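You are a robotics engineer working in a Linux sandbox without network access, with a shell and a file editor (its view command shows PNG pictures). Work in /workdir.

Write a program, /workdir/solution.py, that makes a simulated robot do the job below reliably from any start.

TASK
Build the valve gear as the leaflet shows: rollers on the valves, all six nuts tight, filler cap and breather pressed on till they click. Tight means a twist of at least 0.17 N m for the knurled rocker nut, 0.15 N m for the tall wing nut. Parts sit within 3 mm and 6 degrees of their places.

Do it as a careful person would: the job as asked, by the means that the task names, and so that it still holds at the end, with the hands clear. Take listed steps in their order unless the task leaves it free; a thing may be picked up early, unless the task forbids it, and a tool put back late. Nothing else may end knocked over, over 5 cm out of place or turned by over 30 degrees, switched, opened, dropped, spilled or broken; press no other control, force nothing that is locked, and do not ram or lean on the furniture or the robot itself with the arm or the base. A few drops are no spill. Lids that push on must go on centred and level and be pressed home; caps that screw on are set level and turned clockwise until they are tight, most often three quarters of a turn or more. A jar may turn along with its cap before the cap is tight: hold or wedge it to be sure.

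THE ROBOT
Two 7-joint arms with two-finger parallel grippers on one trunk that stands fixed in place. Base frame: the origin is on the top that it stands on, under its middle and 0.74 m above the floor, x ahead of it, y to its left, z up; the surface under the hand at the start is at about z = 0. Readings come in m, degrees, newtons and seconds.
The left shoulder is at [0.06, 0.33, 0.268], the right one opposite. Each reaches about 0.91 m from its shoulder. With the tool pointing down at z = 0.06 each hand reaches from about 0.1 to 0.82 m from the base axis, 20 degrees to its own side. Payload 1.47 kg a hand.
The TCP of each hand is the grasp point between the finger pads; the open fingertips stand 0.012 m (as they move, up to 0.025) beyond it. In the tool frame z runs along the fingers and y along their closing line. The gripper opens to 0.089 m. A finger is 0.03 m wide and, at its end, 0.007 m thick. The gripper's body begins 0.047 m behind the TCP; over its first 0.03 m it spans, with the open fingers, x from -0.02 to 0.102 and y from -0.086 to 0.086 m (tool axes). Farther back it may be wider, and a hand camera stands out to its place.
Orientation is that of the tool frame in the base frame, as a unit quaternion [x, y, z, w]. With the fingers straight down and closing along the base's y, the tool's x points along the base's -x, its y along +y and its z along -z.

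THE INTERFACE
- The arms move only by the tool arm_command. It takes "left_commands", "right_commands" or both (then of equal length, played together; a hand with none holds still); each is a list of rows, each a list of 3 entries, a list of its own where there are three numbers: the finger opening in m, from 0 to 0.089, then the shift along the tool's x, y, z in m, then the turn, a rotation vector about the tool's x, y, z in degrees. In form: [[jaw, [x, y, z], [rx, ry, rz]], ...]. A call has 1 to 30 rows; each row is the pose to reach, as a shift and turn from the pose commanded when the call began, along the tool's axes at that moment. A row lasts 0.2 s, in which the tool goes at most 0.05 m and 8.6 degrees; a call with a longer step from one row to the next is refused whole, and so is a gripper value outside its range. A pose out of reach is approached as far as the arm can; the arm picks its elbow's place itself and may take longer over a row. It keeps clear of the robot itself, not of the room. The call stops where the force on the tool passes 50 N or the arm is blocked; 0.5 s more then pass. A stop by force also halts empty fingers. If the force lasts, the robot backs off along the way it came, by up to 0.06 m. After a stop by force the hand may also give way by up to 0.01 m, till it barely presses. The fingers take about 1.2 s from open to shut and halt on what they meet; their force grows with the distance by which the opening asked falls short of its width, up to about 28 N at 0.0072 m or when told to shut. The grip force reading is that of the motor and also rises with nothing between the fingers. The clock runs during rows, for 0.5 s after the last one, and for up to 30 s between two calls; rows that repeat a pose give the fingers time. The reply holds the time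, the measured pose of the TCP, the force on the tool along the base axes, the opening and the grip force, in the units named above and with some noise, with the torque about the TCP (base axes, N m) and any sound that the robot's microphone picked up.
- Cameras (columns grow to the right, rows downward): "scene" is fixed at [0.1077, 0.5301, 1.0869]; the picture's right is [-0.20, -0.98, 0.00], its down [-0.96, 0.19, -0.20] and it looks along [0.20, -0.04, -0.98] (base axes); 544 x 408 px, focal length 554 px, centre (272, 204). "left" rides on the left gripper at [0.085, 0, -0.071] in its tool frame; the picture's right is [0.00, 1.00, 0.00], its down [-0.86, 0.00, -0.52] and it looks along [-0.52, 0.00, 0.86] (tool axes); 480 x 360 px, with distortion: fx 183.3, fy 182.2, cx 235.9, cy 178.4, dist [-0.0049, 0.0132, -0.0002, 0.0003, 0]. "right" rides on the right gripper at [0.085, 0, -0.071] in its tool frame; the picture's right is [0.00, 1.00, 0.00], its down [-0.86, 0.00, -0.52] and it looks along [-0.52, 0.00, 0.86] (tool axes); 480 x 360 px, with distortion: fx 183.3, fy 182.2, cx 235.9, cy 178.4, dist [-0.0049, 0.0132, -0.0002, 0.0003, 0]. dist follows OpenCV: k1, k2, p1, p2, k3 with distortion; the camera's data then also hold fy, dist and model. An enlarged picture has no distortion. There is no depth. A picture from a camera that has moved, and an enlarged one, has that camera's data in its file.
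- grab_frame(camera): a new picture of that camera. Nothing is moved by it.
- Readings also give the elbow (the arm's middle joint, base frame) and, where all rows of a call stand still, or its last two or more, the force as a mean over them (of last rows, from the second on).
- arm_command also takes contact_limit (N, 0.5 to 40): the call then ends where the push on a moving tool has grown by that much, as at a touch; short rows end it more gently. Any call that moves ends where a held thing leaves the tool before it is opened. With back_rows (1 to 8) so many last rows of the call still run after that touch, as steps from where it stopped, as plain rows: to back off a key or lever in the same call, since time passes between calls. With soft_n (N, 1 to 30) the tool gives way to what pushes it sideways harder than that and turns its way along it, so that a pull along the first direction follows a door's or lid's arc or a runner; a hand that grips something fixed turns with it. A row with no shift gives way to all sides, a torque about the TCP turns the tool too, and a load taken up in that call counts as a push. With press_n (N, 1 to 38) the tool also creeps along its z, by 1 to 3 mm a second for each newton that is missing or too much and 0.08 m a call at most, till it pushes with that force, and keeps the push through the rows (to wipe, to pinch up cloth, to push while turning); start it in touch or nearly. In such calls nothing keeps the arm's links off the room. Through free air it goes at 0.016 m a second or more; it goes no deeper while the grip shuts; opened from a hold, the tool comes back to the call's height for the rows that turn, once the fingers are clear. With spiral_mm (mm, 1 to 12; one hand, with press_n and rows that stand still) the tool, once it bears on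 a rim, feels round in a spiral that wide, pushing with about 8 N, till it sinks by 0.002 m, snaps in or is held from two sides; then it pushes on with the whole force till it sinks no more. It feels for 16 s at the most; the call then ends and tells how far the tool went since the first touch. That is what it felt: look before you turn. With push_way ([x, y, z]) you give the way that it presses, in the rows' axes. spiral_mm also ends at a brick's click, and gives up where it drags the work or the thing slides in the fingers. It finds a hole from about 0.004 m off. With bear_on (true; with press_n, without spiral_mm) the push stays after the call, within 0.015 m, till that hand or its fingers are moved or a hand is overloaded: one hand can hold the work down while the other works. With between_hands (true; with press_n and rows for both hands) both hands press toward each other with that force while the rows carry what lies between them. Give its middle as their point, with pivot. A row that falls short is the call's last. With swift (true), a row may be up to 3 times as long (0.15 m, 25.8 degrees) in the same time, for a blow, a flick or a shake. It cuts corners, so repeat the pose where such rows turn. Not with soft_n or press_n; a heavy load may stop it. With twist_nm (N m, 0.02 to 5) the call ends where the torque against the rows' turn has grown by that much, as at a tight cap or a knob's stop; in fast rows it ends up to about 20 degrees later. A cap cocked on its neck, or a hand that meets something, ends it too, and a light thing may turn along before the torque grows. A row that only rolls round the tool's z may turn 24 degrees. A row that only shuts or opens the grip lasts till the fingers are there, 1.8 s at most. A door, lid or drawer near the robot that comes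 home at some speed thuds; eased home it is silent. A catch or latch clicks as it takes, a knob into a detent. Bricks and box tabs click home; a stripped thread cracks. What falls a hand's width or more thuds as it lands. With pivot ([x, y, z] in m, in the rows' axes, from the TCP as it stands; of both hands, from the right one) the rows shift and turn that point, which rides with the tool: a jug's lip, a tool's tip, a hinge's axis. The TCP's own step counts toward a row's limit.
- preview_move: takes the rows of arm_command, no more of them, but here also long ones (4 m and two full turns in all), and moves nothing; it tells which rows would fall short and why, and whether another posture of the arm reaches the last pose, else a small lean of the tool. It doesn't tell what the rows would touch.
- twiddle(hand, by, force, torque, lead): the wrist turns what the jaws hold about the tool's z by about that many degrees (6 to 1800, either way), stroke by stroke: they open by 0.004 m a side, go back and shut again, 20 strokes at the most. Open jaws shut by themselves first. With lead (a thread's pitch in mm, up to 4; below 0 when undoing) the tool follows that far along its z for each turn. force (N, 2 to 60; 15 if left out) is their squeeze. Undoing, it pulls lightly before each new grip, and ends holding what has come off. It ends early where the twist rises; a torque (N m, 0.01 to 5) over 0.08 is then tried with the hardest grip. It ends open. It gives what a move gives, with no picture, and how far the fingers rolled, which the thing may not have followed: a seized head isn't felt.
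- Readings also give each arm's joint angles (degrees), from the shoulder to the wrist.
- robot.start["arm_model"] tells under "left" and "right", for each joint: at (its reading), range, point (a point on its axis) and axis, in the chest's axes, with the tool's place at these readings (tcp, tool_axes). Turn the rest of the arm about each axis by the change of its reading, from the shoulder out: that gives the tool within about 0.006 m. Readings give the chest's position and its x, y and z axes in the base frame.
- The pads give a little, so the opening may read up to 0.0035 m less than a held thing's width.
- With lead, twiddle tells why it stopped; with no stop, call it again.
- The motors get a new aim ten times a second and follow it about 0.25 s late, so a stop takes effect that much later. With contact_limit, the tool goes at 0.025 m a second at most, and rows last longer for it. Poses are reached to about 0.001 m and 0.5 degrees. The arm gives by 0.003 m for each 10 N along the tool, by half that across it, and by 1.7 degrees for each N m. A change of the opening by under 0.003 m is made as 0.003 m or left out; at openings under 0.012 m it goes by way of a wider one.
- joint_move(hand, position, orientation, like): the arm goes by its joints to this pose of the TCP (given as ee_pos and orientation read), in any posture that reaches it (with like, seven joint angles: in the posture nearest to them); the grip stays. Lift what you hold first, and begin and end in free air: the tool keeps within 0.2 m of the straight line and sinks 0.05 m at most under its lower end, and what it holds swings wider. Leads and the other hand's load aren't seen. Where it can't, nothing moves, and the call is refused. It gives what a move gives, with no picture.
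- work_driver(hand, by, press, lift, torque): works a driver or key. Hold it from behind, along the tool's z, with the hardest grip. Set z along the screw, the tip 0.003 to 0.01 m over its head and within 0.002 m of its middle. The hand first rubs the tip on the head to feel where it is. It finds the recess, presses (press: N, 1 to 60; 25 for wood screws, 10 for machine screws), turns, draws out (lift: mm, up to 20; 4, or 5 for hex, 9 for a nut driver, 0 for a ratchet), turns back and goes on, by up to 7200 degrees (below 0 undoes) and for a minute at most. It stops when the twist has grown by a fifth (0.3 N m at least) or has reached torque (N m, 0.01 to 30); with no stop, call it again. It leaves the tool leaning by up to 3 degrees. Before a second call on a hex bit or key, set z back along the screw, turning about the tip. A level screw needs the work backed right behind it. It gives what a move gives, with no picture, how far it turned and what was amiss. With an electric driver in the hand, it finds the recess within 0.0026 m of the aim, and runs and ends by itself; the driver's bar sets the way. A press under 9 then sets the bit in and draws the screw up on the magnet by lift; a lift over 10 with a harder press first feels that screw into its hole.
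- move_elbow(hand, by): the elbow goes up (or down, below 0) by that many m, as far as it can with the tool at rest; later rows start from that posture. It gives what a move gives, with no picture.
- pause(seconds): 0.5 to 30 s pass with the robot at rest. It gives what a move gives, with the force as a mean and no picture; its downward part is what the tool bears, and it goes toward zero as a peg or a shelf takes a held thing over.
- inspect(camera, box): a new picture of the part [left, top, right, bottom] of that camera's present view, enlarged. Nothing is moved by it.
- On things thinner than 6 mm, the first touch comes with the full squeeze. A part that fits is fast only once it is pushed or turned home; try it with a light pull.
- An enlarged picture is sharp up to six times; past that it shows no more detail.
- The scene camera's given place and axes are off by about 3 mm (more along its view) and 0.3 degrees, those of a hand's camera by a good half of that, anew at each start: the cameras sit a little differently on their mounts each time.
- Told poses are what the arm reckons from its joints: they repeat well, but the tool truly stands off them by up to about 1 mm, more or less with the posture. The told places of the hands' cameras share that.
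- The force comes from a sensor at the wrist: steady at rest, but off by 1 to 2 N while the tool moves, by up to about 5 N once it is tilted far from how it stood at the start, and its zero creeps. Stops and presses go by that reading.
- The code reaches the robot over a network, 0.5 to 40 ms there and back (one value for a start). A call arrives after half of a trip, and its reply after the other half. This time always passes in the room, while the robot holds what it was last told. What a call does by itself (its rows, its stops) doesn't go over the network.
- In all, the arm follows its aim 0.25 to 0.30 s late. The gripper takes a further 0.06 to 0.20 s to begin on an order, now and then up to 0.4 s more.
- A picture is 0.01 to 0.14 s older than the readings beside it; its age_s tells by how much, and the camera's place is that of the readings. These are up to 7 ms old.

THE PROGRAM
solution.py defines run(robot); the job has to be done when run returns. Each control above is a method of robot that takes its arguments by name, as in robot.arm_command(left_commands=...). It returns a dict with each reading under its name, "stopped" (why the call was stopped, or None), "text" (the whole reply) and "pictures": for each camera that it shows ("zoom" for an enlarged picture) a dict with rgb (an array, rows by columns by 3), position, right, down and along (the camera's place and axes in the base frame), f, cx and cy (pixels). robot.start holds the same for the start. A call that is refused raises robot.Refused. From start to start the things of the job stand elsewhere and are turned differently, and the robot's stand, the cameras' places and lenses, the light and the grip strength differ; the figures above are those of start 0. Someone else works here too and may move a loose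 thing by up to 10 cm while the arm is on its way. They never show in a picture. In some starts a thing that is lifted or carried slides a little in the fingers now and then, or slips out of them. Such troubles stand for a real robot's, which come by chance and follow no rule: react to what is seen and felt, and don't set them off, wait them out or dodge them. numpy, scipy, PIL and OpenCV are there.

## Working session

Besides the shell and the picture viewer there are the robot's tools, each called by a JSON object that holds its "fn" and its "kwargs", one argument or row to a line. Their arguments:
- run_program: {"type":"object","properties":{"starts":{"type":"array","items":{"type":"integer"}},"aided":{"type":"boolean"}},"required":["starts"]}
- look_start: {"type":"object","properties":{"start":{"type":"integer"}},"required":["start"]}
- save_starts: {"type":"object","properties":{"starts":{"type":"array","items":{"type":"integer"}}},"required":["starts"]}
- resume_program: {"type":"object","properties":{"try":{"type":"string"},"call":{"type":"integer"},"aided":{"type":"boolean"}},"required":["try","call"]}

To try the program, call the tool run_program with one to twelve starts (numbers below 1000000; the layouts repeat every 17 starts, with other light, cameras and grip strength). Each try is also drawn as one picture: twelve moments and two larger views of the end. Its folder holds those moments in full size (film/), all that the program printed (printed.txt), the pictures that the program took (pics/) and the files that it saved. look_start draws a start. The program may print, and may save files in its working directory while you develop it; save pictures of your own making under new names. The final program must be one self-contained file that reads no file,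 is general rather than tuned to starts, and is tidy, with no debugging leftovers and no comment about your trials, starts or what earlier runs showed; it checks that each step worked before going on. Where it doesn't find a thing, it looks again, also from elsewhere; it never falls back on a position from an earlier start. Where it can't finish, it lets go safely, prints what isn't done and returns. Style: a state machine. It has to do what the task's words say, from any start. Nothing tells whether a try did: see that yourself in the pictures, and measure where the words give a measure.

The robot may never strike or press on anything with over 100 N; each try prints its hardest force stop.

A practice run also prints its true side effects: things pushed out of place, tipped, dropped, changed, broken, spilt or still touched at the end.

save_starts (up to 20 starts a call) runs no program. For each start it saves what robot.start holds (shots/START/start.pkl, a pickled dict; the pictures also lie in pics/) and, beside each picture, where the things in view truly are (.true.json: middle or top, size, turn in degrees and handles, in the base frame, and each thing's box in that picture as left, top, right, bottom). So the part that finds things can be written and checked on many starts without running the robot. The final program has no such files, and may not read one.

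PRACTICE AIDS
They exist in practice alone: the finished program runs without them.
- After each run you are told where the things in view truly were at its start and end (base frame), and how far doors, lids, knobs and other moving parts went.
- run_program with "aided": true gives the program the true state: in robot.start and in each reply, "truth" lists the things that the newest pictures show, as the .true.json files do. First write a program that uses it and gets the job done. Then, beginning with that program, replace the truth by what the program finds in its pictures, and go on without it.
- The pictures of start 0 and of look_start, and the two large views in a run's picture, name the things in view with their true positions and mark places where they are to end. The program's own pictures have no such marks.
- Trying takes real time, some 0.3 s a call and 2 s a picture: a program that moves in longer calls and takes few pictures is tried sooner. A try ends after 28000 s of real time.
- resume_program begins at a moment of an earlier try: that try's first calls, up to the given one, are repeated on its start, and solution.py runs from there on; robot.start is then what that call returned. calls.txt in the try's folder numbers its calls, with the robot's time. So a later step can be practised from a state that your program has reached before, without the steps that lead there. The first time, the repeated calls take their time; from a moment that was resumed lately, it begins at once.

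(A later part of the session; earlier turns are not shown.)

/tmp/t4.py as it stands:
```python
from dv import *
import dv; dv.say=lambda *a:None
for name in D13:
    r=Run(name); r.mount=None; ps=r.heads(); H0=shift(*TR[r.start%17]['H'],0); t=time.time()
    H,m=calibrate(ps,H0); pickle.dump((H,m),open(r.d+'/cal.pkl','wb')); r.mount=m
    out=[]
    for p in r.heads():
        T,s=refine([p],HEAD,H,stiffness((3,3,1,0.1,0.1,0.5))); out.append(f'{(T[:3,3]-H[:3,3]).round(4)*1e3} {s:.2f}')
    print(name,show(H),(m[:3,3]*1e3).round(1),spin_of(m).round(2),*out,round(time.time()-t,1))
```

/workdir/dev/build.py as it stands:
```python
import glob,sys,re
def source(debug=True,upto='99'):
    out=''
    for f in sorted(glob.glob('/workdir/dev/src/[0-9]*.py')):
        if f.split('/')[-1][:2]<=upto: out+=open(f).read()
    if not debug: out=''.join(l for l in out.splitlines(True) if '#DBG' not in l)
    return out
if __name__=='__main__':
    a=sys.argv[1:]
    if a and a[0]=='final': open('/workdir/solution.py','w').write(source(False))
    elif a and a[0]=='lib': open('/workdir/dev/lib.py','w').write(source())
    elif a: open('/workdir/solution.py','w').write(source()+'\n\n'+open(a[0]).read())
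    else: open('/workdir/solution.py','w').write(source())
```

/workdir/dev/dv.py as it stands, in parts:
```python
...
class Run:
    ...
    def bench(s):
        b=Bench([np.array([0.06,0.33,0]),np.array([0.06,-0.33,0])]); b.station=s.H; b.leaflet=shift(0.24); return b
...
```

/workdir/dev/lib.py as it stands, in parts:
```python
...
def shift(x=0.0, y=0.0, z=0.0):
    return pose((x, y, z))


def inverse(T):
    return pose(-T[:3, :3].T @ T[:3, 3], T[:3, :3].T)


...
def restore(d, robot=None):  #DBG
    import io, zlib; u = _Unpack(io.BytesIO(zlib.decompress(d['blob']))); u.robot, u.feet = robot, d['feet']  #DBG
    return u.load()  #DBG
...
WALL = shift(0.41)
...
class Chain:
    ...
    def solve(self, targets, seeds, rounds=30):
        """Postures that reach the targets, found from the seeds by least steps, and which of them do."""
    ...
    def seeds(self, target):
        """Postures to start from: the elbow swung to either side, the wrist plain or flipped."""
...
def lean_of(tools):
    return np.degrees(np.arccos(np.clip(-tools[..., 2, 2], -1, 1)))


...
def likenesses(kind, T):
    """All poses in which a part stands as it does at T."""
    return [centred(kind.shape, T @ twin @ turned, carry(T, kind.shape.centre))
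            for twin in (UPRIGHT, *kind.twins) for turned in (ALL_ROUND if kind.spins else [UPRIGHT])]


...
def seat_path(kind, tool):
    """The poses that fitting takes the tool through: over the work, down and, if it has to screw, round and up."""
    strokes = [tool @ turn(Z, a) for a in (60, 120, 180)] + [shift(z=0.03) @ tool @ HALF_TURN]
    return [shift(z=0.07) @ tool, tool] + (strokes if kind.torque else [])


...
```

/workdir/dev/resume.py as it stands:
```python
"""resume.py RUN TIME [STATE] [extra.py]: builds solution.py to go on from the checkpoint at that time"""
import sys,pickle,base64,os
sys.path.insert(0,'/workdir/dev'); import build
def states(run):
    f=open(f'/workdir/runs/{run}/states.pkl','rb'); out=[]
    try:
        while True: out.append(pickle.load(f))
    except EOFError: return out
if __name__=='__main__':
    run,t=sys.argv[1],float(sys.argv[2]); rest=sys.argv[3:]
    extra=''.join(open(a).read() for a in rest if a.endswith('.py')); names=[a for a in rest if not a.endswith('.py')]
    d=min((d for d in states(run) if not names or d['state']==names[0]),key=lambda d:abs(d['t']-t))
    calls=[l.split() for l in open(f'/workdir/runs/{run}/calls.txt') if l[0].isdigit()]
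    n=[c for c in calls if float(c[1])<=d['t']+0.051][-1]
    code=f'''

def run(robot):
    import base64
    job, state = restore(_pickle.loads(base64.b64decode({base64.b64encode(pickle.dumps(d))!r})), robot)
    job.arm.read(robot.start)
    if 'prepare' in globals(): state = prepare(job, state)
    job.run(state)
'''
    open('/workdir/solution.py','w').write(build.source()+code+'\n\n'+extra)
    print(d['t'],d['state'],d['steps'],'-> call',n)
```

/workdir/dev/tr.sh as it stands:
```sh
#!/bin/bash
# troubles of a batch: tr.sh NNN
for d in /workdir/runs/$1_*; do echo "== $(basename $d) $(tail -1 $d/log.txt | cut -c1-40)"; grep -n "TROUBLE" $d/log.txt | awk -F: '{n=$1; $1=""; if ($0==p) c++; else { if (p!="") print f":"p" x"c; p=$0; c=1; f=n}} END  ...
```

```bash
cd /workdir; cat dev/src/50_arm.py; echo; for r in runs/026_* runs/030_*; do awk -v r=$r '/^[0-9]+ cpu/{st=$3; what=$5" "$6} /swing/{ if (st=="FIT"||st=="LAY_DOWN") {n++; if ($NF>1) {m++; print r, st, what, $0}}} END{print r, n, m}' $r/log.txt; done | cut -c1-250
```

```text
# ---------------------------------------------------------------- the arm's postures

class Trouble(Exception):
    """A step did not work; the state machine decides what to do about it."""


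TOOL_SPHERES = np.array([(0, 0, 5, 25), (0, 30, -25, 25), (0, -30, -25, 25), (5, 30, -70, 35), (5, -30, -70, 35),
                         (-35, 0, -105, 30), (85, 0, -75, 25), (0, 0, -130, 45), (0, 0, -190, 42),
                         (0, 0, -250, 45)]) * MM
FOOT_GUARD = np.array([(x, side * y, z, distance) for side in (-1, 1) for x, y, z, distance in (
    (0, 30, -40, 101), (0, 60, -80, 90), (85, 0, -80, 86), (-40, 0, -80, 85), (0, 60, 0, 69), (40, 60, 0, 51),
    (-40, 60, 0, 48))]) * MM  # points of the tool frame, and how far the arm keeps them from its own foot's axis
DETOURS = np.vstack([[(0, shoulder, 0, elbow, 0, 0, 0) for shoulder, elbow in ((0, 0), (-15, -20), (10, -25), (-25, -45))],
                     np.random.default_rng(0).normal(0, (20, 20, 30, 25, 20, 20, 0), (60, 7))])  # joint angles added midway
ASIDES = [(swing, -back, 0, back / 2, 0, 0, 0) for swing in (0, -45, 45, -90) for back in (0, 35)]  # where else to flip


def effort(posture, others):
    """What it takes to go from a posture to each of the others; flipping the wrist over takes more."""
    is_flip = others[:, 5] * posture[5] < 0
    return np.linalg.norm(others - posture, axis=1) / 500 + is_flip * (1.0 if posture[5] > 0 else 0.2)


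class Chain:
    """One arm's joints. Postures are rows of seven angles."""

    def __init__(self, start, side):
        model = start["arm_model"][side]
        chest = pose(start["chest position"], np.array(start["chest axes"]).T)
        self.at, (self.low, self.high) = np.array(model["at"]), np.array(model["range"]).T
        self.points, self.axes = carry(chest, model["point"]), unit(np.array(model["axis"]) @ chest[:3, :3].T)
        self.tool = chest @ pose(model["tcp"], Rotation.from_matrix(np.array(model["tool_axes"]).T).as_matrix())
        self.foot = self.points[0] * (1, 1, 0)
        self.wall = shift(10.0)  # the wall behind the bench, across its own x; far off till the station is found

    def frames(self, q):
        """The tool's poses, and a point on each joint's axis and that axis."""
        T, points, axes = np.tile(np.eye(4), (len(q), 1, 1)), [], []
        for point, axis, turned in zip(self.points, self.axes, np.radians(q - self.at).T):
            points.append(T[:, :3, :3] @ point + T[:, :3, 3])
            axes.append(T[:, :3, :3] @ axis)
            K = np.cross(np.eye(3), axis)
            step = np.tile(np.eye(4), (len(q), 1, 1))
            step[:, :3, :3] += np.multiply.outer(np.sin(turned), K) + np.multiply.outer(1 - np.cos(turned), K @ K)
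            step[:, :3, 3] = point - step[:, :3, :3] @ point
            T = T @ step
        return T @ self.tool, np.stack(points, 1), np.stack(axes, 1)

    def solve(self, targets, seeds, rounds=30):
        """Postures that reach the targets, found from the seeds by least steps, and which of them do."""
        q = np.clip(seeds, self.low + 1, self.high - 1)
        targets, error = np.broadcast_to(targets, (len(q), 4, 4)), np.ones((len(q), 6))
        for _ in range(rounds):
            i = np.nonzero(np.abs(error).max(1) > 1e-4)[0]
            if not len(i):
                break
            T, points, axes = self.frames(q[i])
            turned = Rotation.from_matrix(targets[i, :3, :3] @ T[:, :3, :3].transpose(0, 2, 1)).as_rotvec()
            error[i] = np.hstack([targets[i, :3, 3] - T[:, :3, 3], 0.25 * turned])
            J = np.concatenate([np.cross(axes, T[:, None, :3, 3] - points), 0.25 * axes], 2)
            for _ in range(2):
                square = J.transpose(0, 2, 1) @ J + 2e-5 * np.eye(6)
                step = np.degrees(J @ np.linalg.solve(square, error[i, :, None]))[..., 0]
                at_end = ((q[i] >= self.high - 1) & (step > 0)) | ((q[i] <= self.low + 1) & (step < 0))
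                J = J * ~at_end[..., None]
            step *= np.minimum(1, 25 / (np.abs(step).max(1, keepdims=True) + 1e-9))
            q[i] = np.clip(q[i] + step, self.low + 1, self.high - 1)
        return q, np.abs(error).max(1) < 5e-4

    def seeds(self, target):
        """Postures to start from: the elbow swung to either side, the wrist plain or flipped."""
        dx, dy, _ = carry(target, (0, 0, -0.25)) - self.foot
        way, heading = self.axes[0, 2], np.degrees(np.arctan2(dy, dx))
        q = np.array([(way * heading + swing, -25, -swing, 130, roll, bend, 0) for swing in (0, -35, 35, -70, 70)
                      for roll, bend in ((0, 70), (-160, -65), (160, -65))], float)
        T, _, axes = self.frames(q)
        own_x, own_z = T[:, :3, 0], axes[:, 6]
        q[:, 6] = np.degrees(np.arctan2(np.cross(own_x, target[:3, 0])[:, None] @ own_z[..., None],
                                        (own_x @ target[:3, 0])[:, None, None]))[:, 0, 0]
        return q

    def off_foot(self, tools):
        """For each tool pose, how much farther the hand is from the arm's own foot than it has to be."""
        points = carry_all(tools, FOOT_GUARD[:, :3]) - self.foot
        points[..., 2] = np.maximum(0, points[..., 2] - 0.25)
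        return (np.linalg.norm(points, axis=2) - FOOT_GUARD[:, 3]).min(1)

    def room(self, q):
        """The least gap between the hand or forearm and the arm's own foot and upper arm, the mast, the other
        arm's foot, the bench and the wall."""
        T, points, _ = self.frames(q)
        shoulder, elbow, wrist = points[:, 1], points[:, 3], points[:, 5]
        forearm = np.stack([wrist + share * (elbow - wrist) for share in (0, 0.3, 0.65)], 1)
        balls = np.concatenate([carry_all(T, TOOL_SPHERES[:, :3]), forearm], 1)
        radii = np.append(TOOL_SPHERES[:, 3], (0.055, 0.05, 0.05))
        gaps = [(balls[..., 2] - radii)[:, -5:].min(1), self.off_foot(T),
                (-carry(inverse(self.wall), balls)[..., 0] - radii).min(1)]
        foot, mast, mirror = np.tile(self.foot, (len(q), 1)), np.zeros((len(q), 3)), (1, -1, 1)
        for a, b, radius, upto in ((foot, shoulder, 0.052, -1), (shoulder, shoulder, 0.08, -1), (shoulder, elbow, 0.06, -2),
                                   (mast, mast + Z, 0.06, None), (foot * mirror, shoulder * mirror, 0.11, None)):
            line, v = (b - a)[:, None], balls - a[:, None]
            t = np.clip((v * line).sum(2) / ((line ** 2).sum(2) + 1e-9), 0, 1)
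            gaps.append((np.linalg.norm(v - t[..., None] * line, axis=2) - radii - radius)[:, :upto].min(1))
        return np.min(gaps, 0)

    def strain(self, q):
        """How awkward each posture is: 0 is easy, above 3 is barely usable."""
        slack, wrist = np.minimum(q - self.low, self.high - q), self.frames(q)[1][:, 5] - self.foot
        behind_mast = ramp(np.degrees(np.arctan2(wrist[:, 1], wrist[:, 0])) * np.sign(self.foot[1]), -85, -110)
        room = self.room(q)
        return (np.maximum(0, 1 - slack / 18) ** 2 @ (3, 1.5, 1.5, 1.5, 1.5, 1.5, 4.5)
                + np.maximum(0, 1 - room / 0.035) ** 2 * 2 + ramp(room, 0.015, 0.0)
                + np.maximum(0, 1 - np.abs(q[:, 5]) / 20) + np.maximum(0, 1 - q[:, 3] / 45) ** 2 * 3
                + (q[:, 2] / 120) ** 2 + 0.5 * (q[:, 5] < 0) + 1.2 * behind_mast)

    def postures(self, paths, near):
        """For each path (a few tool poses), the posture at its first pose from which all are easiest, and its strain."""
        paths = np.array(paths)
        seeds = np.array([np.vstack([self.seeds(path[0]), near]) for path in paths])
        count, q, first, strain = seeds.shape[1], seeds.reshape(-1, 7), None, 0
        for targets in paths.transpose(1, 0, 2, 3):
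            q, reached = self.solve(np.repeat(targets, count, 0), q)
            first = q if first is None else first
            strain = np.maximum(strain, np.where(reached, self.strain(q), np.inf))
        best = (strain + effort(near, first)).reshape(-1, count).argmin(1) + count * np.arange(len(paths))
        return first[best], strain[best]

    def ways(self, first, last):
        """Yields ways from posture to posture that keep off the robot: straight, or by a detour that stays high.
        A way is a list of legs; to flip over, the wrist first rolls and then bends, where there is room for that."""
        least = min(0.01, *self.room(np.array([first, last]))) - 0.005
        wave, routes = np.sin(np.linspace(0, np.pi, 25))[:, None], [[first, last]]

        def is_free(way):
            heights = self.frames(way)[0][:, 2, 3]
            return (0.15 < heights.min() and heights.max() < 0.65 and ((way > self.low) & (way < self.high)).all()
                    and self.room(way).min() > least)

        if first[5] * last[5] < 0:
            bent = min(first, last, key=lambda q: q[5]) + ASIDES
            flips = [(np.where(np.arange(7) == 5, 30, q), q)[::1 if first[5] > 0 else -1] for q in bent]
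            routes = [[first, *flip, last] for flip in flips if is_free(np.linspace(*flip, 25))]
        for detour, route in itertools.product(DETOURS, routes):
            legs = [np.linspace(a, b, 25) + wave * detour * (len(route) == 2 or min(a[5], b[5]) > 0)
                    for a, b in zip(route, route[1:]) if span(a, b) > 0]
            if legs and is_free(np.vstack(legs)):
                yield legs

runs/026_start85 FIT rocker    swing (155.9,515.9,85.5) yaw 163.6 tilt 22.5v [-20. -34. -27. 170. -39.  61. 147.] -> (282.5,432.4,177.8) yaw -0.1 tilt 22.5v [ -65.  -31.   12.  152. -148.  -50.  107.] 2
runs/026_start85 8 1
runs/026_start86 FIT knurled nut   swing (183.6,398.5,85.9) yaw 66.0 tilt 0.8v [  21.  -27.  -34.  165.  155.  -40. -105.] -> (291.5,372.5,195.2) yaw 0.2 tilt 0.3v [ 13. -53. -20. 160. -17.  71.   6.] 2
runs/026_start86 8 1
runs/026_start87 FIT rocker    swing (173.0,226.8,88.2) yaw -165.6 tilt 9.1v [  20.  -14.    2.  160. -166.  -39.   26.] -> (249.1,102.9,178.0) yaw -179.8 tilt 22.4v [  43.  -18.   -3.  139.   14.   77. -145.] 2
runs/026_start87 FIT knurled nut   swing (175.0,276.8,89.1) yaw 7.1 tilt 0.2v [  53.  -26.  -19.  166.  167.  -39. -127.] -> (240.2,-17.3,195.7) yaw -30.2 tilt 0.1v [ 63. -13.   0. 135.  -0.  58.  32.] 2
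runs/026_start87 10 2
runs/026_start88 FIT filler cap   swing (253.5,270.2,105.6) yaw -102.0 tilt 0.3v [ -30.  -15.   40.  151. -165.  -41.   76.] -> (289.0,492.9,229.0) yaw 104.7 tilt 0.3v [-35. -39.   0. 150.  -0.  68.  70.] 2
runs/026_start88 10 1
runs/026_start89 FIT rocker    swing (68.8,502.6,85.3) yaw 18.9 tilt 22.7v [-26. -49. -46. 171. -47.  77. -13.] -> (241.2,382.7,178.6) yaw -180.0 tilt 22.6v [ -59.  -48.    8.  149. -154.  -67.  -61.] 2
runs/026_start89 LAY_DOWN knurled nut   swing (128.0,410.9,84.8) yaw 73.9 tilt 22.5v [  33.  -29.  -82.  157.  158.  -51. -131.] -> (128.0,557.0,71.4) yaw 30.0 tilt 22.6v [-62. -25.   2. 144. -10.  80. -27.] 2
runs/026_start89 FIT wing nut   swing (204.3,275.7,168.2) yaw 0.1 tilt 0.1v [  70.  -37.  -31.  156.  159.  -59. -125.] -> (240.6,538.6,219.5) yaw 75.0 tilt 0.2v [-76. -43.  23. 152.  16.  70.  11.] 2
runs/026_start89 10 3
runs/026_start90 FIT rocker    swing (91.3,126.0,84.4) yaw 56.0 tilt 10.9v [  39.  -14.   21.  159. -152.  -33.  -88.] -> (293.7,132.9,177.5) yaw 0.2 tilt 11.3v [ 37. -23.  -1. 143.   6.  69.  33.] 2
runs/026_start90 FIT knurled nut   swing (148.0,486.4,87.1) yaw 123.2 tilt 0.4v [ -3. -20. -46. 158. 157. -39. -85.] -> (289.6,213.0,195.2) yaw 0.0 tilt 0.2v [  2. -46.  22. 157.  17.  68.  11.] 2
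runs/026_start90 FIT knurled nut   swing (180.9,378.1,86.8) yaw 60.1 tilt 0.1v [  26.  -30.  -32.  167.  156.  -41. -104.] -> (290.7,252.8,195.2) yaw -0.1 tilt 0.1v [ -6. -50.  21. 159.  17.  70.   2.] 2
runs/026_start90 6 3
runs/026_start91 LAY_DOWN pushrod guide   swing (193.8,299.0,81.6) yaw -23.5 tilt 0.1v [ -33.  -26.   33.  166. -158.  -39.  135.] -> (463.4,405.7,68.2) yaw 150.6 tilt 0.1v [-11.  -9.   0. 132.   0.  57. 140.] 2
runs/026_start91 FIT rocker    swing (129.9,531.4,85.2) yaw -45.6 tilt 22.7v [ -26.  -55.  -70.  165.  -36.   63. -100.] -> (282.6,330.6,177.3) yaw -0.1 tilt 22.7v [  30.  -42.  -13.  155.  158.  -46. -149.] 2
runs/026_start91 7 2
runs/026_start92 FIT breather    swing (94.8,541.1,95.4) yaw 165.6 tilt 0.2v [ -2. -22. -66. 151. 150. -43. -58.] -> (290.7,339.5,229.4) yaw -45.0 tilt 0.4v [ -2. -52.   0. 157.  -0.  74. -47.] 2
runs/026_start92 9 1
runs/030_start100 FIT pushrod guide   swing (476.2,502.7,79.1) yaw -160.1 tilt 11.2v [-51.  30.  40. 109. 150. -39.  25.] -> (319.6,452.5,144.9) yaw 0.1 tilt 11.3v [-23. -26.   1. 145.  -4.  71. -20.] 3
runs/030_start100 LAY_DOWN pushrod guide   swing (187.4,388.6,117.9) yaw 0.7 tilt 0.2v [ -62.  -30.   26.  162. -163.  -47.  129.] -> (470.3,493.1,64.6) yaw 150.0 tilt 0.2v [-22.  -4.  -0. 126.   0.  58. 128.] 2
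runs/030_start100 FIT wing nut   swing (254.1,326.1,167.1) yaw -0.6 tilt 0.2v [ -61.  -32.   44.  149. -155.  -58.  143.] -> (289.8,589.1,219.7) yaw -164.8 tilt 0.1v [-48. -23.   0. 141.   0.  62. 147.] 2
runs/030_start100 FIT filler cap   swing (256.2,281.6,105.1) yaw -54.3 tilt 0.3v [ -46.  -18.   50.  151. -160.  -42.  113.] -> (290.4,492.5,228.4) yaw 150.3 tilt 0.2v [-35. -39.   0. 150.   0.  68. 115.] 2
runs/030_start100 9 4
runs/030_start93 FIT pushrod guide   swing (157.2,249.6,77.5) yaw -77.5 tilt 0.0v [  18.  -23.   15.  167. -170.  -36.  127.] -> (327.9,332.6,144.3) yaw 0.2 tilt 0.1v [ 25. -44. -23. 156. -17.  67.  15.] 2
runs/030_start93 FIT rocker    swing (189.1,352.3,83.9) yaw 47.9 tilt 0.3v [  39.  -29.  -34.  167.  156.  -41. -105.] -> (298.6,352.5,177.1) yaw -0.0 tilt 0.4v [-39. -54.  29. 159.  24.  74. -28.] 2
runs/030_start93 FIT knurled nut   swing (128.8,504.6,86.4) yaw -151.6 tilt 0.3v [ -4. -20. -52. 156. 155. -39.  -6.] -> (291.5,232.4,195.3) yaw -0.3 tilt 0.2v [ -2. -48.  22. 158.  17.  69.   6.] 2
runs/030_start93 12 3
runs/030_start94 FIT wing nut   swing (203.5,375.1,168.4) yaw -0.3 tilt 0.5v [ -66.  -37.   30.  156. -160.  -59.  127.] -> (239.8,638.9,219.7) yaw -165.2 tilt 0.4v [-60. -21.   0. 140.  -0.  61. 135.] 3
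runs/030_start94 FIT breather    swing (99.7,448.4,95.2) yaw 107.8 tilt 0.1v [ -44.  -28.  -19.  166.  167.  -41. -122.] -> (239.7,490.7,228.9) yaw -75.1 tilt 0.2v [ -42.  -48.    0.  155.    0.   73. -117.] 2
runs/030_start94 FIT filler cap   swing (242.9,284.8,104.0) yaw 74.2 tilt 0.3v [ -36.  -18.   41.  154. -162.  -42. -116.] -> (239.6,542.3,228.5) yaw -60.2 tilt 0.2v [ -50.  -40.   -0.  151.    0.   69. -110.] 2
runs/030_start94 10 3
runs/030_start95 FIT pushrod guide   swing (136.3,465.2,78.1) yaw -166.7 tilt 0.3v [ -99.  -18.   30.  162. -164.  -36.  -71.] -> (315.3,532.7,144.3) yaw 0.1 tilt 0.2v [-38. -27.   0. 147.  -0.  59. -38.] 2
runs/030_start95 FIT rocker    swing (197.5,570.2,86.8) yaw 67.1 tilt 33.6v [ -74.  -25.   36.  168.  151.   -4. -122.] -> (279.6,552.5,179.9) yaw -0.2 tilt 33.6v [-78. -45.  14. 164.  51.  57. -95.] 2
runs/030_start95 FIT wing nut   swing (254.2,325.5,168.0) yaw -11.4 tilt 0.3v [ -54.  -29.   40.  148. -158.  -57.  138.] -> (289.6,588.7,219.7) yaw 180.0 tilt 0.4v [-48. -24.   0. 142.  -0.  62. 132.] 2
runs/030_start95 FIT filler cap   swing (251.9,271.8,105.8) yaw -169.9 tilt 0.8v [ 63. -16. -39. 152. 164. -41.  48.] -> (290.1,493.9,229.5) yaw 90.1 tilt 0.3v [-36. -38.  -0. 150.   0.  68.  54.] 2
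runs/030_start95 8 4
runs/030_start96 FIT pushrod    swing (276.1,60.9,138.1) yaw -120.0 tilt 0.2v [ 62. -17. -11. 150.  -4.  47. -65.] -> (266.0,283.1,163.9) yaw 0.3 tilt 0.2v [  67.  -27.  -39.  142.  161.  -61. -139.] 2
runs/030_start96 FIT pushrod    swing (275.1,100.9,137.6) yaw -24.6 tilt 0.2v [ 42. -23.   4. 155.   2.  48.  20.] -> (264.9,323.0,164.2) yaw 0.2 tilt 0.2v [  55.  -28.  -38.  143.  161.  -62. -150.] 2
runs/030_start96 FIT pushrod    swing (275.4,140.6,138.8) yaw -141.2 tilt 0.5v [ 42. -30.   0. 160.  -0.  50. -99.] -> (264.8,362.1,164.5) yaw 179.9 tilt 0.7v [ 44. -30. -36. 140. 161. -66.  20.] 2
runs/030_start96 FIT pushrod guide   swing (398.1,359.8,78.0) yaw -135.8 tilt 0.1v [ -26.   -9.   21.  155.    6.   34. -145.] -> (264.9,303.1,143.7) yaw -0.0 tilt 0.3v [  61.  -28.  -38.  143.  161.  -61. -144.] 2
runs/030_start96 FIT rocker    swing (93.0,564.3,84.3) yaw -149.8 tilt 11.1v [-77. -26.   2. 167. -10.  47. 142.] -> (235.9,323.0,176.8) yaw 0.0 tilt 11.2v [ -38.  -49.   15.  144. -163.  -75.  150.] 2
runs/030_start96 FIT rocker    swing (50.2,612.3,85.0) yaw -150.3 tilt 0.3v [-91. -22.  -1. 165.  -1.  37. 118.] -> (239.5,362.8,177.0) yaw -0.2 tilt 0.1v [ -60.  -33.   33.  147. -161.  -63.  139.] 2
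runs/030_start96 FIT rocker    swing (312.3,469.8,86.5) yaw 162.4 tilt 11.4v [-28. -14.   4. 157.  -9.  46. 144.] -> (227.3,403.0,179.1) yaw 0.2 tilt 11.1v [ -63.  -38.   16.  153. -159.  -58.  120.] 2
runs/030_start96 FIT knurled nut   swing (419.8,353.3,86.9) yaw 57.6 tilt 0.2v [ 10.  -6. -14. 150.  -2.  36.  56.] -> (239.6,322.6,195.2) yaw 135.1 tilt 0.1v [ 52. -33. -32. 148. 161. -63. -12.] 2
runs/030_start96 15 8
runs/030_start97 3 
runs/030_start98 FIT rocker    swing (122.4,453.8,84.8) yaw 146.5 tilt 33.5v [-123.  -43.   26.  176.   38.   78.   19.] -> (278.9,472.8,177.4) yaw -179.9 tilt 33.5v [ -65.  -32.  -11.  153. -146.  -54.  -94.] 2
runs/030_start98 FIT wing nut   swing (253.6,325.9,167.6) yaw 0.1 tilt 0.3v [  61.  -32.  -42.  149.  155.  -58. -143.] -> (290.0,588.3,219.7) yaw 74.9 tilt 0.2v [-48. -24.   0. 142.  -0.  62.  27.] 2
runs/030_start98 4 2
runs/030_start99 FIT rocker    swing (174.7,431.2,83.8) yaw 176.1 tilt 0.4v [  9. -23. -37. 163. 157. -39. -11.] -> (289.1,472.9,177.3) yaw 180.0 tilt 0.3v [-32. -40.   0. 156.  -0.  64. 148.] 2
runs/030_start99 FIT knurled nut   swing (193.1,354.5,85.9) yaw 7.5 tilt 0.3v [  65.  -44.  -49.  170.  138.  -51. -118.] -> (289.8,474.2,195.0) yaw 59.7 tilt 0.4v [-58. -43.  23. 155.  17.  67.  12.] 2
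runs/030_start99 9 2
```

```bash
cd /workdir; cat > /tmp/a.py <<'EOF'
from dv import *
from resume import states
import glob,os
out=[]
for r in sorted(glob.glob('runs/030_*'))+sorted(glob.glob('runs/026_*')):
    name=os.path.basename(r); S=states(name)
    for i,s in enumerate(S[:-1]):
        st=getattr(s['state'],'name',s['state'])
        if st!='FIT' or getattr(S[i+1]['state'],'name',S[i+1]['state'])!='FASTEN': continue
        job,_=restore(s); job2,_=restore(S[i+1])
        a=job.arm; ch=a.chain
        if not hasattr(ch,'wall'): ch.wall=job.bench.station@WALL
        if a.q[5]*job2.arm.q[5]>0: continue
        kind=job.kind
        def best(q0,tools,pathof,sign):
            res=[]
            for T in tools:
                path=pathof(T); q=np.vstack([ch.seeds(path[0]),q0]); strain=0; first=None
                for t in path:
                    q,ok=ch.solve(t,q); first=q if first is None else first
                    strain=np.maximum(strain,np.where(ok,ch.strain(q),np.inf))
                res.append(np.where(first[:,5]*sign>0,strain,np.inf).min())
            return min(res)
        tools=(np.array(likenesses(kind,job.seat))@inverse(a.hold)); tools=[T for T in tools if lean_of(T)<kind.slant+4][::2 if kind.spins else 1]
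        sg=np.sign(a.q[5])
        same,other=(best(a.q,tools,lambda T:seat_path(kind,T),k) for k in (sg,-sg))
        P=[a.T,shift(z=-0.055)@a.T]
        ps,po=(best(a.q,[0],lambda T:P,k) for k in (sg,-sg))
        print(name,kind.name[-6:],'branch',sg,'seat same %.1f other %.1f | pick same %.1f other %.1f'%(same,other,ps,po))
EOF
time ./py /tmp/a.py
```

```text
030_start100  guide branch -1.0 seat same 0.8 other 0.0 | pick same 0.6 other 0.3
030_start100 ng nut branch -1.0 seat same 1.5 other 0.0 | pick same 0.7 other 3.2
030_start100 er cap branch -1.0 seat same 1.6 other 0.0 | pick same 2.2 other 5.6
030_start93  guide branch -1.0 seat same 1.3 other 0.1 | pick same 3.6 other inf
030_start93 rocker branch -1.0 seat same 0.9 other 0.3 | pick same 2.5 other inf
030_start93 ed nut branch -1.0 seat same 1.1 other 0.1 | pick same 1.9 other 5.9
030_start94 ng nut branch -1.0 seat same 1.5 other 0.0 | pick same 2.2 other 5.7
030_start94 eather branch -1.0 seat same 0.8 other 0.0 | pick same 3.5 other inf
030_start94 er cap branch -1.0 seat same 1.4 other 0.0 | pick same 1.3 other 5.9
030_start95  guide branch -1.0 seat same 1.0 other 0.0 | pick same 1.1 other inf
030_start95 rocker branch -1.0 seat same 0.5 other 0.2 | pick same 2.0 other 5.7
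030_start95 ng nut branch -1.0 seat same 1.5 other 0.0 | pick same 0.7 other 3.1
030_start95 er cap branch -1.0 seat same 0.9 other 0.0 | pick same 1.5 other 5.7
030_start96 ushrod branch 1.0 seat same 2.0 other 0.8 | pick same 0.0 other 0.8
030_start96 ushrod branch 1.0 seat same 1.8 other 0.8 | pick same 0.0 other 1.0
030_start96 ushrod branch 1.0 seat same 2.4 other 0.8 | pick same 0.0 other 1.5
030_start96  guide branch 1.0 seat same 3.7 other 1.1 | pick same 0.0 other 0.6
030_start96 rocker branch 1.0 seat same inf other 1.7 | pick same 0.2 other 0.7
030_start96 rocker branch 1.0 seat same 5.1 other 0.6 | pick same 0.1 other 0.8
030_start96 rocker branch 1.0 seat same inf other 0.7 | pick same 0.0 other 0.7
030_start96 ed nut branch 1.0 seat same 3.6 other 0.8 | pick same 0.0 other 0.6
030_start98 rocker branch 1.0 seat same inf other 0.6 | pick same 3.4 other 2.4
030_start99 rocker branch -1.0 seat same 1.2 other 0.0 | pick same 1.0 other inf
030_start99 ed nut branch -1.0 seat same 2.0 other 0.1 | pick same 2.0 other inf
026_start85 rocker branch 1.0 seat same inf other 0.5 | pick same 0.4 other 0.5
026_start86 ed nut branch -1.0 seat same 0.9 other 0.2 | pick same 1.3 other inf
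026_start87 rocker branch -1.0 seat same 0.7 other 0.0 | pick same 0.8 other inf
026_start87 ed nut branch -1.0 seat same 1.0 other 0.0 | pick same 3.3 other inf
026_start88 er cap branch -1.0 seat same 1.6 other 0.0 | pick same 1.9 other 5.8
026_start89 ng nut branch -1.0 seat same 1.5 other 0.0 | pick same 1.6 other 5.8
026_start90 rocker branch -1.0 seat same 1.0 other 0.0 | pick same 0.6 other inf
026_start90 ed nut branch -1.0 seat same 1.4 other 0.1 | pick same 1.6 other inf
026_start90 ed nut branch -1.0 seat same 1.0 other 0.2 | pick same 2.8 other inf
026_start91 rocker branch 1.0 seat same inf other 1.0 | pick same 0.1 other 0.5
026_start92 eather branch -1.0 seat same 0.7 other 0.1 | pick same 1.1 other 4.2
real	0m38.035s
user	0m34.984s
sys	0m0.215s
```

```bash
cd /workdir; dev/tr.sh 026 12 130; grep -c "" /dev/null; for r in runs/0[12]*_* runs/030_*; do n=$(grep -cE "left the tool|has slipped" $r/log.txt 2>/dev/null); [ "${n:-0}" -gt 0 ] && echo "$r $n $(grep -E '^[0-9]+ cpu' $r/log.txt | tail -1)"; done; cat dev/t4.py | head -60
```

```text
== 026_start85 1822 cpu132 FINISH 0 
461: PICK the fingers were stopped 0.004 m short of the filler cap x1
== 026_start86 2677 cpu214 FINISH 0 
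116: PICK the arm fell short by 0.064 m  stopped in row 6 (left hand)  the arm was blocked (arm near the robot's body); the comman
125: PICK the arm fell short by 0.030 m  None x1
134: PICK the arm fell short by 0.033 m  None x1
412: IDENTIFY no gasket is in sight x6
536: FIT the cover does not go home x4
== 026_start87 2034 cpu172 FINISH 0 
259: PICK the knurled nut is no longer where it was x1
297: FASTEN the knurled nut does not get tight x1
332: MEASURE the camera cannot be brought there x11
== 026_start88 1838 cpu141 FINISH 0 
301: FASTEN the knurled nut does not get tight x1
== 026_start89 2279 cpu171 FINISH 0 
212: FIT the arm fell short by 0.041 m  None x1
219: FIT the arm fell short by 0.043 m  None x1
345: PICK the arm fell short by 0.100 m  None x1
354: PICK the arm fell short by 0.101 m  None x1
389: PICK the arm fell short by 0.034 m  None x1
439: PICK the arm fell short by 0.102 m  None x2
513: FIT the gasket does not go home x1
657: PICK the fingers were stopped 0.023 m short of the filler cap x1
== 026_start90 1927 cpu126 FINISH 0 
== 026_start91 1909 cpu135 FINISH 0 
139: PICK the arm fell short by 0.018 m  stopped in row 7 (left hand)  the arm was blocked (arm near the robot's body); the comman
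== 026_start92 1948 cpu124 FINISH 0 
307: PICK the arm fell short by 0.029 m  None x1
0
runs/017_start0 1 657 cpu77 FINISH 11 rocker
runs/022_start34 1 494 cpu55 FINISH 11 rocker
runs/022_start41 1 561 cpu87 FINISH 11 rocker
runs/022_start44 2 2138 cpu128 FINISH 0 
runs/025_start72 1 2972 cpu460 MEASURE 4 wing nut
runs/025_start77 3 3357 cpu632 FINISH 0 
runs/025_start78 3 4567 cpu863 FINISH 2 
runs/028_start90 1 40 cpu12 PICK
runs/030_start98 2 2381 cpu319 FINISH 3 wing nut
class DropJob(Job):
    def __init__(self, robot):
        super().__init__(robot)
        self.rng = np.random.default_rng(int(abs(np.asarray(robot.start["pictures"]["left"]["rgb"]).astype(int).sum())))
        self.dropped = set()

    def drop(self, where):
        arm = self.arm
        say('DROP', where, self.part.kind.name, show(self.part.T))
        arm.jaw(min(arm.width + 0.012, WIDEST))
        raise Trouble('dropped on purpose')

    def fit(self):
        arm = self.arm
        if len(self.steps) not in self.dropped:
            self.dropped.add(len(self.steps))
            u, f = self.rng.random(), self.rng.uniform(0.1, 1.0)
            if u < P_LIFT:
                self.drop('lift')
            if u < P_LIFT + P_WAY:
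                mid = arm.aim.copy()
                mid[:3, 3] += f * (self.seat[:3, 3] - self.part.T[:3, 3])
                mid[2, 3] = arm.aim[2, 3] + 0.15 - carry(self.part.T, self.part.shape.cloud)[:, 2].min()
                arm.travel(mid)
                self.drop('way')
        return super().fit()

    def finish(self):
        super().finish()
        if len(self.steps) > 1 and self.bench.station is not None:
            say('SKIPPED', self.kind.name)
            self.steps.pop(0)
            self.part, self.setbacks, self.searches, self.skips = None, 0, 0, getattr(self, 'skips', 0) + 1
            return State.CHOOSE if self.skips < 3 else None


P_LIFT, P_WAY, PATIENCE = 0.18, 0.12, 12


def run(robot):
    DropJob(robot).run()
```

```bash
cd /workdir; sed -n 326,350p runs/026_start87/log.txt | cut -c1-220; grep -n "fingers were stopped" -B6 -A8 runs/030_start100/log.txt | cut -c1-220;  grep -n "fingers were stopped" -B6 -A8 runs/030_start99/log.txt | cut -c1-220; grep -n "did not come up" -B6 -A6 runs/030_start9[56]/log.txt | cut -c1-220
```

```text
1040 cpu100 CHOOSE 8 knurled nut
1040 cpu100 MEASURE 8 knurled nut
view failed no clear way leads there
view failed no clear way leads there
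view failed no clear way leads there
view failed no clear way leads there
TROUBLE MEASURE the camera cannot be brought there
1041 cpu103 RECOVER 8 knurled nut
1046 cpu103 CHOOSE 8 knurled nut
1046 cpu103 MEASURE 8 knurled nut
view failed no clear way leads there
view failed no clear way leads there
view failed no clear way leads there
view failed no clear way leads there
TROUBLE MEASURE the camera cannot be brought there
1048 cpu105 RECOVER 8 knurled nut
1053 cpu105 CHOOSE 8 knurled nut
1053 cpu105 MEASURE 8 knurled nut
view failed no clear way leads there
view failed no clear way leads there
view failed no clear way leads there
view failed no clear way leads there
TROUBLE MEASURE the camera cannot be brought there
1054 cpu108 RECOVER 8 knurled nut
1059 cpu108 CHOOSE 8 knurled nut
474-1916 cpu149 PLAN 1 filler cap
475-  preview (256.2,281.8,49.4) yaw -179.4 tilt 0.3v left hand would fall short: row 1 (row 1: the arm would meet the robot's body; short by 0.004 m and 3.0 degrees; another posture of the arm reaches the last pose)
476-  plan seat (256.2,281.8,49.4) yaw -179.4 tilt 0.3v G (0.0,-0.0,27.6) yaw 180.0 tilt 0.0v w 0.0374 open 0.049 2.5
477-1916 cpu149 PICK 1 filler cap
478-  swing (290.2,440.0,199.2) yaw 30.2 tilt 0.6v [-35. -45.   9. 158.   6.  66.  -1.] -> (256.2,281.9,94.4) yaw -179.4 tilt 0.3v [-52. -87.  43. 160.  44. 102. 143.] 1
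479-  pre-grasp 843 <(255.8,281.6,21.9) yaw 0.6 tilt 0.3 m228 e0.83 t0.99> [-0.4 -0.2  0.2]
480:TROUBLE PICK the fingers were stopped 0.029 m short of the filler cap
481-1930 cpu150 RECOVER 1 filler cap
482-1932 cpu150 CHOOSE 1 filler cap
483-1932 cpu150 MEASURE 1 filler cap
484-  examined filler cap [849, 851] <(256.1,282.1,22.4) yaw 5.8 tilt 0.1 m457 e0.84 t0.99> from (255.8,281.6,21.9) yaw 0.6 tilt 0.3
485-1937 cpu151 PLAN 1 filler cap
486-  preview (256.1,282.1,50.1) yaw -54.2 tilt 0.1v left hand would fall short: row 1 (row 1: joint 2, 7 at its end (1 is at the shoulder); short by 0.049 m and 75.0 degrees; another posture of the arm reaches the last 
487-  plan seat (256.1,282.1,50.1) yaw -54.2 tilt 0.1v G (0.0,0.0,27.6) yaw -60.0 tilt 0.0v w 0.0374 open 0.049 2.8
488-1937 cpu152 PICK 1 filler cap
463-1823 cpu156 MEASURE 1 filler cap
464-1823 cpu156 PLAN 1 filler cap
465-  plan seat (256.9,272.3,48.3) yaw 143.0 tilt 0.2v G (-0.0,-0.0,27.6) yaw 120.0 tilt 0.0v w 0.0374 open 0.049 1.8
466-1823 cpu156 PICK 1 filler cap
467-  swing (289.9,441.3,192.9) yaw -15.1 tilt 0.3v [-44. -45.  17. 158.  12.  66. -52.] -> (256.9,272.4,93.3) yaw 143.0 tilt 0.2v [-59. -95.  44. 158.  48. 110. 100.] 1
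468-  pre-grasp 817 <(256.8,272.4,21.2) yaw 23.1 tilt 0.2 m225 e0.81 t1.00> [-0.1  0.2  0.6]
469:TROUBLE PICK the fingers were stopped 0.009 m short of the filler cap
470-1838 cpu157 RECOVER 1 filler cap
471-1840 cpu157 CHOOSE 1 filler cap
472-1840 cpu157 MEASURE 1 filler cap
473-  examined filler cap [823, 825] <(247.1,257.0,21.2) yaw 170.4 tilt 86.8v m-158 e0.09 t0.00> from (256.8,272.4,21.2) yaw 23.1 tilt 0.2
474-   recognised [823, 825] 50 filler cap <(255.4,275.0,32.9) yaw -3.7 tilt 80.3 m-168 e0.09 t0.00> r cap:-168
475-  impossible filler cap (247.1,257.0,21.2) yaw -99.7 tilt 86.8v 0.0
476-1845 cpu159 CHOOSE 1 filler cap
477-1845 cpu159 SEARCH 1 filler cap
runs/030_start95/log.txt-456-  examined wing nut [761, 763] <(254.0,325.5,21.9) yaw 0.1 tilt 0.1 m270 e0.74 t0.86> from (254.2,326.6,22.1) yaw 0.1 tilt 0.1
runs/030_start95/log.txt-457-1833 cpu187 PLAN 3 wing nut
runs/030_start95/log.txt-458-  plan seat (253.8,325.7,112.7) yaw -179.9 tilt 0.1v G (-0.0,0.0,90.8) yaw 180.0 tilt 0.0v w 0.0077 open 0.02 1.3
runs/030_start95/log.txt-459-1833 cpu192 PICK 3 wing nut
runs/030_start95/log.txt-460-  pre-grasp 766 <(254.0,325.6,22.1) yaw -0.1 tilt 0.1 m136 e0.73 t0.82> [-0.   0.1  0.2]
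runs/030_start95/log.txt-461-  gripped 0.008 [1.2 1.4 0.1] [-0.6  0.3 -0. ]
runs/030_start95/log.txt:462:TROUBLE PICK the wing nut did not come up
runs/030_start95/log.txt-463-1849 cpu192 RECOVER 3 wing nut
runs/030_start95/log.txt-464-  holding 0.0  (253.0,325.8,142.9) yaw 179.5 tilt 0.2v
runs/030_start95/log.txt-465-1853 cpu192 IDENTIFY 3 
runs/030_start95/log.txt-466-known: ather [358, 545, 16] 1.76; r cap [254, 272, 29] 1.55;
runs/030_start95/log.txt-467-  examined wing nut [775, 777] <(254.0,325.5,22.1) yaw 168.2 tilt 0.1 m267 e0.65 t0.88> from (254.0,325.6,22.1) yaw -0.1 tilt 0.1
runs/030_start95/log.txt-468-1857 cpu193 IDENTIFY 3 
--
runs/030_start96/log.txt-246-  examined rocker [432, 434] <(299.5,472.0,0.3) yaw 161.9 tilt 0.2 m467 e0.67 t0.97> from (299.4,472.4,-0.2) yaw 161.9 tilt 2.9
runs/030_start96/log.txt-247-624 cpu108 PLAN 11 rocker
runs/030_start96/log.txt-248-  plan seat (310.6,468.5,31.8) yaw -18.2 tilt 11.3v G (-11.7,0.0,31.5) yaw -180.0 tilt 11.2v w 0.020399999999999998 open 0.028 1.7
runs/030_start96/log.txt-249-624 cpu108 PICK 11 rocker
runs/030_start96/log.txt-250-  pre-grasp 437 <(300.1,471.9,0.4) yaw 162.0 tilt 0.2 m244 e0.77 t0.91> [ 0.7 -0.1  0.1]
runs/030_start96/log.txt-251-  gripped 0.0209 [0.1 0.5 0.2] [ 0.7  0.2 -0.3]
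runs/030_start96/log.txt:252:TROUBLE PICK the rocker did not come up
runs/030_start96/log.txt-253-638 cpu108 RECOVER 11 rocker
runs/030_start96/log.txt-254-  holding 0.0  (311.2,468.3,53.2) yaw -17.9 tilt 11.1v
runs/030_start96/log.txt-255-642 cpu108 IDENTIFY 11 
runs/030_start96/log.txt-256-known: cover [404, 169, 46] 1.36; d nut [134, 647, 9] 1.70; d nut [319, 526, 14] 1.39; d nut [84, 462, 13] 1.49; r cap [205, 127, 29] 1.62; ather [315, 367, 20] 1.83; d nut [502, 585, 6] 1.60
runs/030_start96/log.txt-257-  examined rocker [447, 449] <(300.4,472.0,-0.8) yaw 162.5 tilt 5.5 m507 e0.71 t0.97> from (300.1,471.9,0.4) yaw 162.0 tilt 0.2
runs/030_start96/log.txt-258-  third view 451 <(301.0,473.4,-0.1) yaw 162.4 tilt 0.3 m747 e0.68 t0.97>
```

```bash
cd /workdir; awk '$1>1826 && $1<1843' runs/030_start99/trace.txt | cut -c1-260; echo; awk '$1>1920 && $1<1933' runs/030_start100/trace.txt | cut -c1-260; sed -n 477,500p runs/030_start99/log.txt | cut -c1-200;  awk '$1>1838 && $1<1854' runs/030_start95/trace.txt | cut -c1-300
```

```text
1826.6 1605 l n0 joint_move [-54. -78.  35. 158.  36.  96.  50.] (263.7,320.4,225.9) yaw 90.8 tilt 1.6v w0.0347 F[-1.0, 1.3, 0.1] T[-0.19, -0.17, 0.0] q[-52, -77, 34, 158, 35, 94, 52] stops so far: 1, the hardest at 57 N
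1828.1 1606 l n5  (260.2,300.7,219.3) yaw 109.9 tilt 1.5v w0.0347 F[-1.1, 1.2, -0.1] T[-0.17, -0.18, -0.01] q[-50, -81, 37, 159, 38, 97, 73] stops so far: 1, the hardest at 57 N
1829.7 1607 l n5  (257.0,283.1,208.7) yaw 129.8 tilt 0.8v w0.0347 F[-1.4, 1.2, 0.1] T[-0.17, -0.21, 0.0] q[-50, -84, 40, 159, 42, 100, 94] stops so far: 1, the hardest at 57 N
1831.0 1608 l n4  (256.6,272.1,200.1) yaw 143.2 tilt 0.2v w0.0347 F[-1.2, 1.2, 0.6] T[-0.17, -0.18, 0.0] q[-48, -86, 43, 160, 44, 101, 109] stops so far: 1, the hardest at 57 N
1833.2 1609 l n5  (256.3,272.7,93.9) yaw 143.0 tilt 0.4v w0.0493 F[-1.1, 1.1, 0.3] T[-0.15, -0.17, 0.0] q[-9, -54, 34, 177, 33, 56, 136] stops so far: 1, the hardest at 57 N
1834.5 1611 l n2  (257.0,272.4,76.3) yaw 143.0 tilt 0.4v w0.0486 F[-1.1, 1.2, 0.3] T[-0.17, -0.18, 0.01] q[-4, -47, 30, 179, 30, 48, 140] stops so far: 1, the hardest at 57 N
1836.3 1611 l n6 {'contact_limit': 5} (256.7,272.4,63.3) yaw 142.9 tilt 0.4v w0.0486 F[-1.0, 1.2, 0.3] T[-0.17, -0.16, 0.0] q[-2, -42, 28, 180, 28, 43, 141] stops so far: 1, the hardest at 57 N
1837.7 1612 l n7 {'contact_limit': 5} (257.8,272.1,58.2) yaw 142.9 tilt 0.4v w0.0486 F[-1.0, 1.1, 0.2] T[-0.16, -0.17, 0.0] q[1, -40, 25, 180, 26, 40, 143] stops so far: 1, the hardest at 57 N | stopped in row 5 (left hand): the force on the tool changed by as
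1840.4 1614 l n11 {'contact_limit': 10} (257.4,272.5,98.5) yaw 143.0 tilt 0.3v w0.0493 F[-1.2, 1.3, 0.0] T[-0.18, -0.19, -0.01] q[-1, -51, 23, 177, 22, 54, 144] stops so far: 1, the hardest at 57 N
1841.9 1615 l n4  (285.7,257.3,151.3) yaw 143.1 tilt 6.3v w0.0399 F[-1.3, 0.6, -0.2] T[-0.08, -0.2, 0.02] q[-2, -52, 18, 170, 22, 59, 141] stops so far: 1, the hardest at 57 N

1921.0 1572 l n0 joint_move [-49. -80.  37. 159.  38.  96. 119.] (259.0,302.1,214.6) yaw 155.4 tilt 1.2v w0.0352 F[-0.6, -1.4, 0.1] T[0.18, -0.06, -0.02] q[-48, -80, 37, 160, 37, 95, 120] 
1923.1 1573 l n5  (257.4,286.7,204.2) yaw 174.0 tilt 0.4v w0.0352 F[-0.2, -1.2, -0.2] T[0.16, -0.01, -0.02] q[-33, -72, 33, 162, 32, 87, 151] 
1924.3 1574 l n2  (256.4,281.9,199.8) yaw -179.5 tilt 0.5v w0.0352 F[-0.6, -1.0, -0.1] T[0.13, -0.06, -0.02] q[-26, -69, 31, 163, 29, 84, 163] 
1926.3 1575 l n5  (255.4,281.9,94.5) yaw -179.5 tilt 0.2v w0.0492 F[-0.9, -0.6, 0.2] T[0.07, -0.12, -0.02] q[-11, -55, 34, 177, 33, 57, 171] 
1927.2 1576 l n2  (255.4,281.9,94.7) yaw -179.5 tilt 0.2v w0.0492 F[-1.2, -0.6, -0.2] T[0.07, -0.15, -0.02] q[-11, -55, 34, 177, 33, 57, 171] 
1929.0 1577 l n10 {'contact_limit': 5} (256.3,282.3,78.3) yaw -179.5 tilt 0.3v w0.0492 F[-1.1, -1.3, -0.4] T[0.16, -0.14, -0.02] q[-6, -49, 29, 179, 29, 50, 175] 
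1929.9 1577 l n12 {'contact_limit': 5} (256.5,282.3,78.5) yaw -179.5 tilt 0.2v w0.0492 F[-0.8, -1.3, 0.1] T[0.17, -0.1, -0.02] q[-6, -49, 29, 179, 29, 50, 175] 
1932.5 1578 l n10 {'contact_limit': 10} (256.5,282.2,118.4) yaw -179.5 tilt 0.3v w0.0492 F[-0.9, -1.2, 0.0] T[0.16, -0.11, -0.03] q[-17, -62, 37, 174, 35, 67, 167] 
1845 cpu159 SEARCH 1 filler cap
   recognised [828] 65 filler cap <(286.8,315.2,22.6) yaw 7.3 tilt 1.9 m224 e0.83 t1.00> r cap:224
1849 cpu160 IDENTIFY 1 filler cap
known: r cap [287, 315, 30] 1.67;
1849 cpu160 CHOOSE 1 filler cap
1849 cpu160 MEASURE 1 filler cap
  examined filler cap [830, 832] <(287.0,314.7,21.0) yaw 9.5 tilt 0.1 m422 e0.76 t0.97> from (286.8,315.2,22.6) yaw 7.3 tilt 1.9
1854 cpu161 PLAN 1 filler cap
  plan seat (287.0,314.7,48.6) yaw -125.5 tilt 0.1v G (0.0,-0.0,27.6) yaw -135.0 tilt 0.0v w 0.0374 open 0.049 1.6
1854 cpu162 PICK 1 filler cap
  swing (264.9,240.5,130.4) yaw 44.8 tilt 22.5v [ 14. -30.  23. 160.  -4.  65.  83.] -> (287.1,314.6,93.6) yaw -125.5 tilt 0.1v [ 52. -66. -38. 159. -35.  83. -86.] 1
  pre-grasp 837 <(286.5,314.8,21.4) yaw 9.6 tilt 0.1 m223 e0.81 t0.99> [-0.5  0.1  0.5]
  gripped 0.0381 [-1.5  1.4  0.3] [ 0.2 -0.1  0.1]
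  true 
  hold 844 <(286.6,314.7,75.9) yaw 9.7 tilt 0.2 m196 e0.76 t0.95> [0.1 0.4 0.3] [-0. -0.  0.] <(286.8,315.0,75.6) yaw 8.6 tilt 0.5 m200 e0.78 t0.95> [-0.2  0.4  0.7] [-0.1 -0.4  1.2]
1872 cpu162 FIT 1 filler cap
  true 
  hold 848 <(289.7,493.4,144.1) yaw 75.0 tilt 0.2 m167 e0.65 t0.91> [-0.6  0.2  0.3] [ 0.1 -0.1 -0. ] <(289.2,494.3,143.2) yaw 75.3 tilt 1.2 m174 e0.67 t0.92> [-1.6  0.2  1.2] [ 0.4 -1.  -0.4]
  head <(289.7,493.7,0.2) yaw 0.3 tilt 0.2 m33 e0.44 t0.46> [0.2 0.2 0. ] error 0.5
  lowered to 6.4 [-1.8  0.8  0.6] [-0.18, -0.18, 0.0] stopped in row 7 (left hand): the force 
1884 cpu163 FASTEN 1 filler cap
  press 15 4.7 163.6 [-7.1 -1.7 14.3] 
  press 20 -1.1 157.8 [-13.1  -3.   19.5] snap
1890 cpu163 CHECK 1 filler cap
1839.9 1597 l n8  (253.5,325.8,158.2) yaw -179.9 tilt 0.2v w0.02 F[1.0, 1.4, -0.3] T[-0.22, 0.17, -0.01] q[-38, -73, 37, 170, 36, 81, 148] stops so far: 1, the hardest at 54 N
1841.0 1599 l n2  (253.6,325.3,139.8) yaw 180.0 tilt 0.1v w0.02 F[0.7, 1.7, 0.0] T[-0.25, 0.13, -0.01] q[-37, -72, 40, 172, 38, 78, 148] stops so far: 1, the hardest at 54 N
1842.5 1599 l n5 {'contact_limit': 5} (253.7,325.9,127.5) yaw 179.5 tilt 0.3v w0.02 F[0.9, 1.3, -0.1] T[-0.2, 0.17, -0.01] q[-36, -71, 41, 174, 40, 76, 147] stops so far: 1, the hardest at 54 N
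1844.7 1601 l n7 {'contact_limit': 5} (253.1,326.1,112.7) yaw 179.5 tilt 0.3v w0.02 F[0.9, 1.4, -0.2] T[-0.21, 0.17, -0.01] q[-28, -64, 36, 176, 36, 67, 154] stops so far: 1, the hardest at 54 N
1846.3 1602 l n2  (253.2,326.0,112.8) yaw 179.5 tilt 0.2v w0.008 F[1.2, 1.4, 0.1] T[-0.23, 0.18, -0.01] q[-28, -64, 37, 176, 36, 67, 154] stops so far: 1, the hardest at 54 N
1848.9 1603 l n10 {'contact_limit': 12} (253.1,325.8,143.0) yaw 179.5 tilt 0.2v w0.0 F[1.0, 1.4, 0.0] T[-0.21, 0.17, 0.0] q[-30, -68, 33, 172, 31, 74, 154] stops so far: 1, the hardest at 54 N | stopped in row 10 (left hand): the held thing left the tool; the commanded pose is now the measured one
1849.9 1604 l n2  (253.0,325.8,142.9) yaw 179.5 tilt 0.2v w0.0 F[0.8, 1.4, 0.0] T[-0.21, 0.15, 0.0] q[-30, -68, 33, 172, 31, 74, 154] stops so far: 1, the hardest at 54 N
1852.6 1606 l n11 {'contact_limit': 10} (253.1,326.3,182.5) yaw 179.7 tilt 0.2v w0.0 F[0.9, 1.4, -0.3] T[-0.22, 0.17, 0.0] q[-31, -68, 27, 167, 26, 80, 155] stops so far: 1, the hardest at 54 N
```

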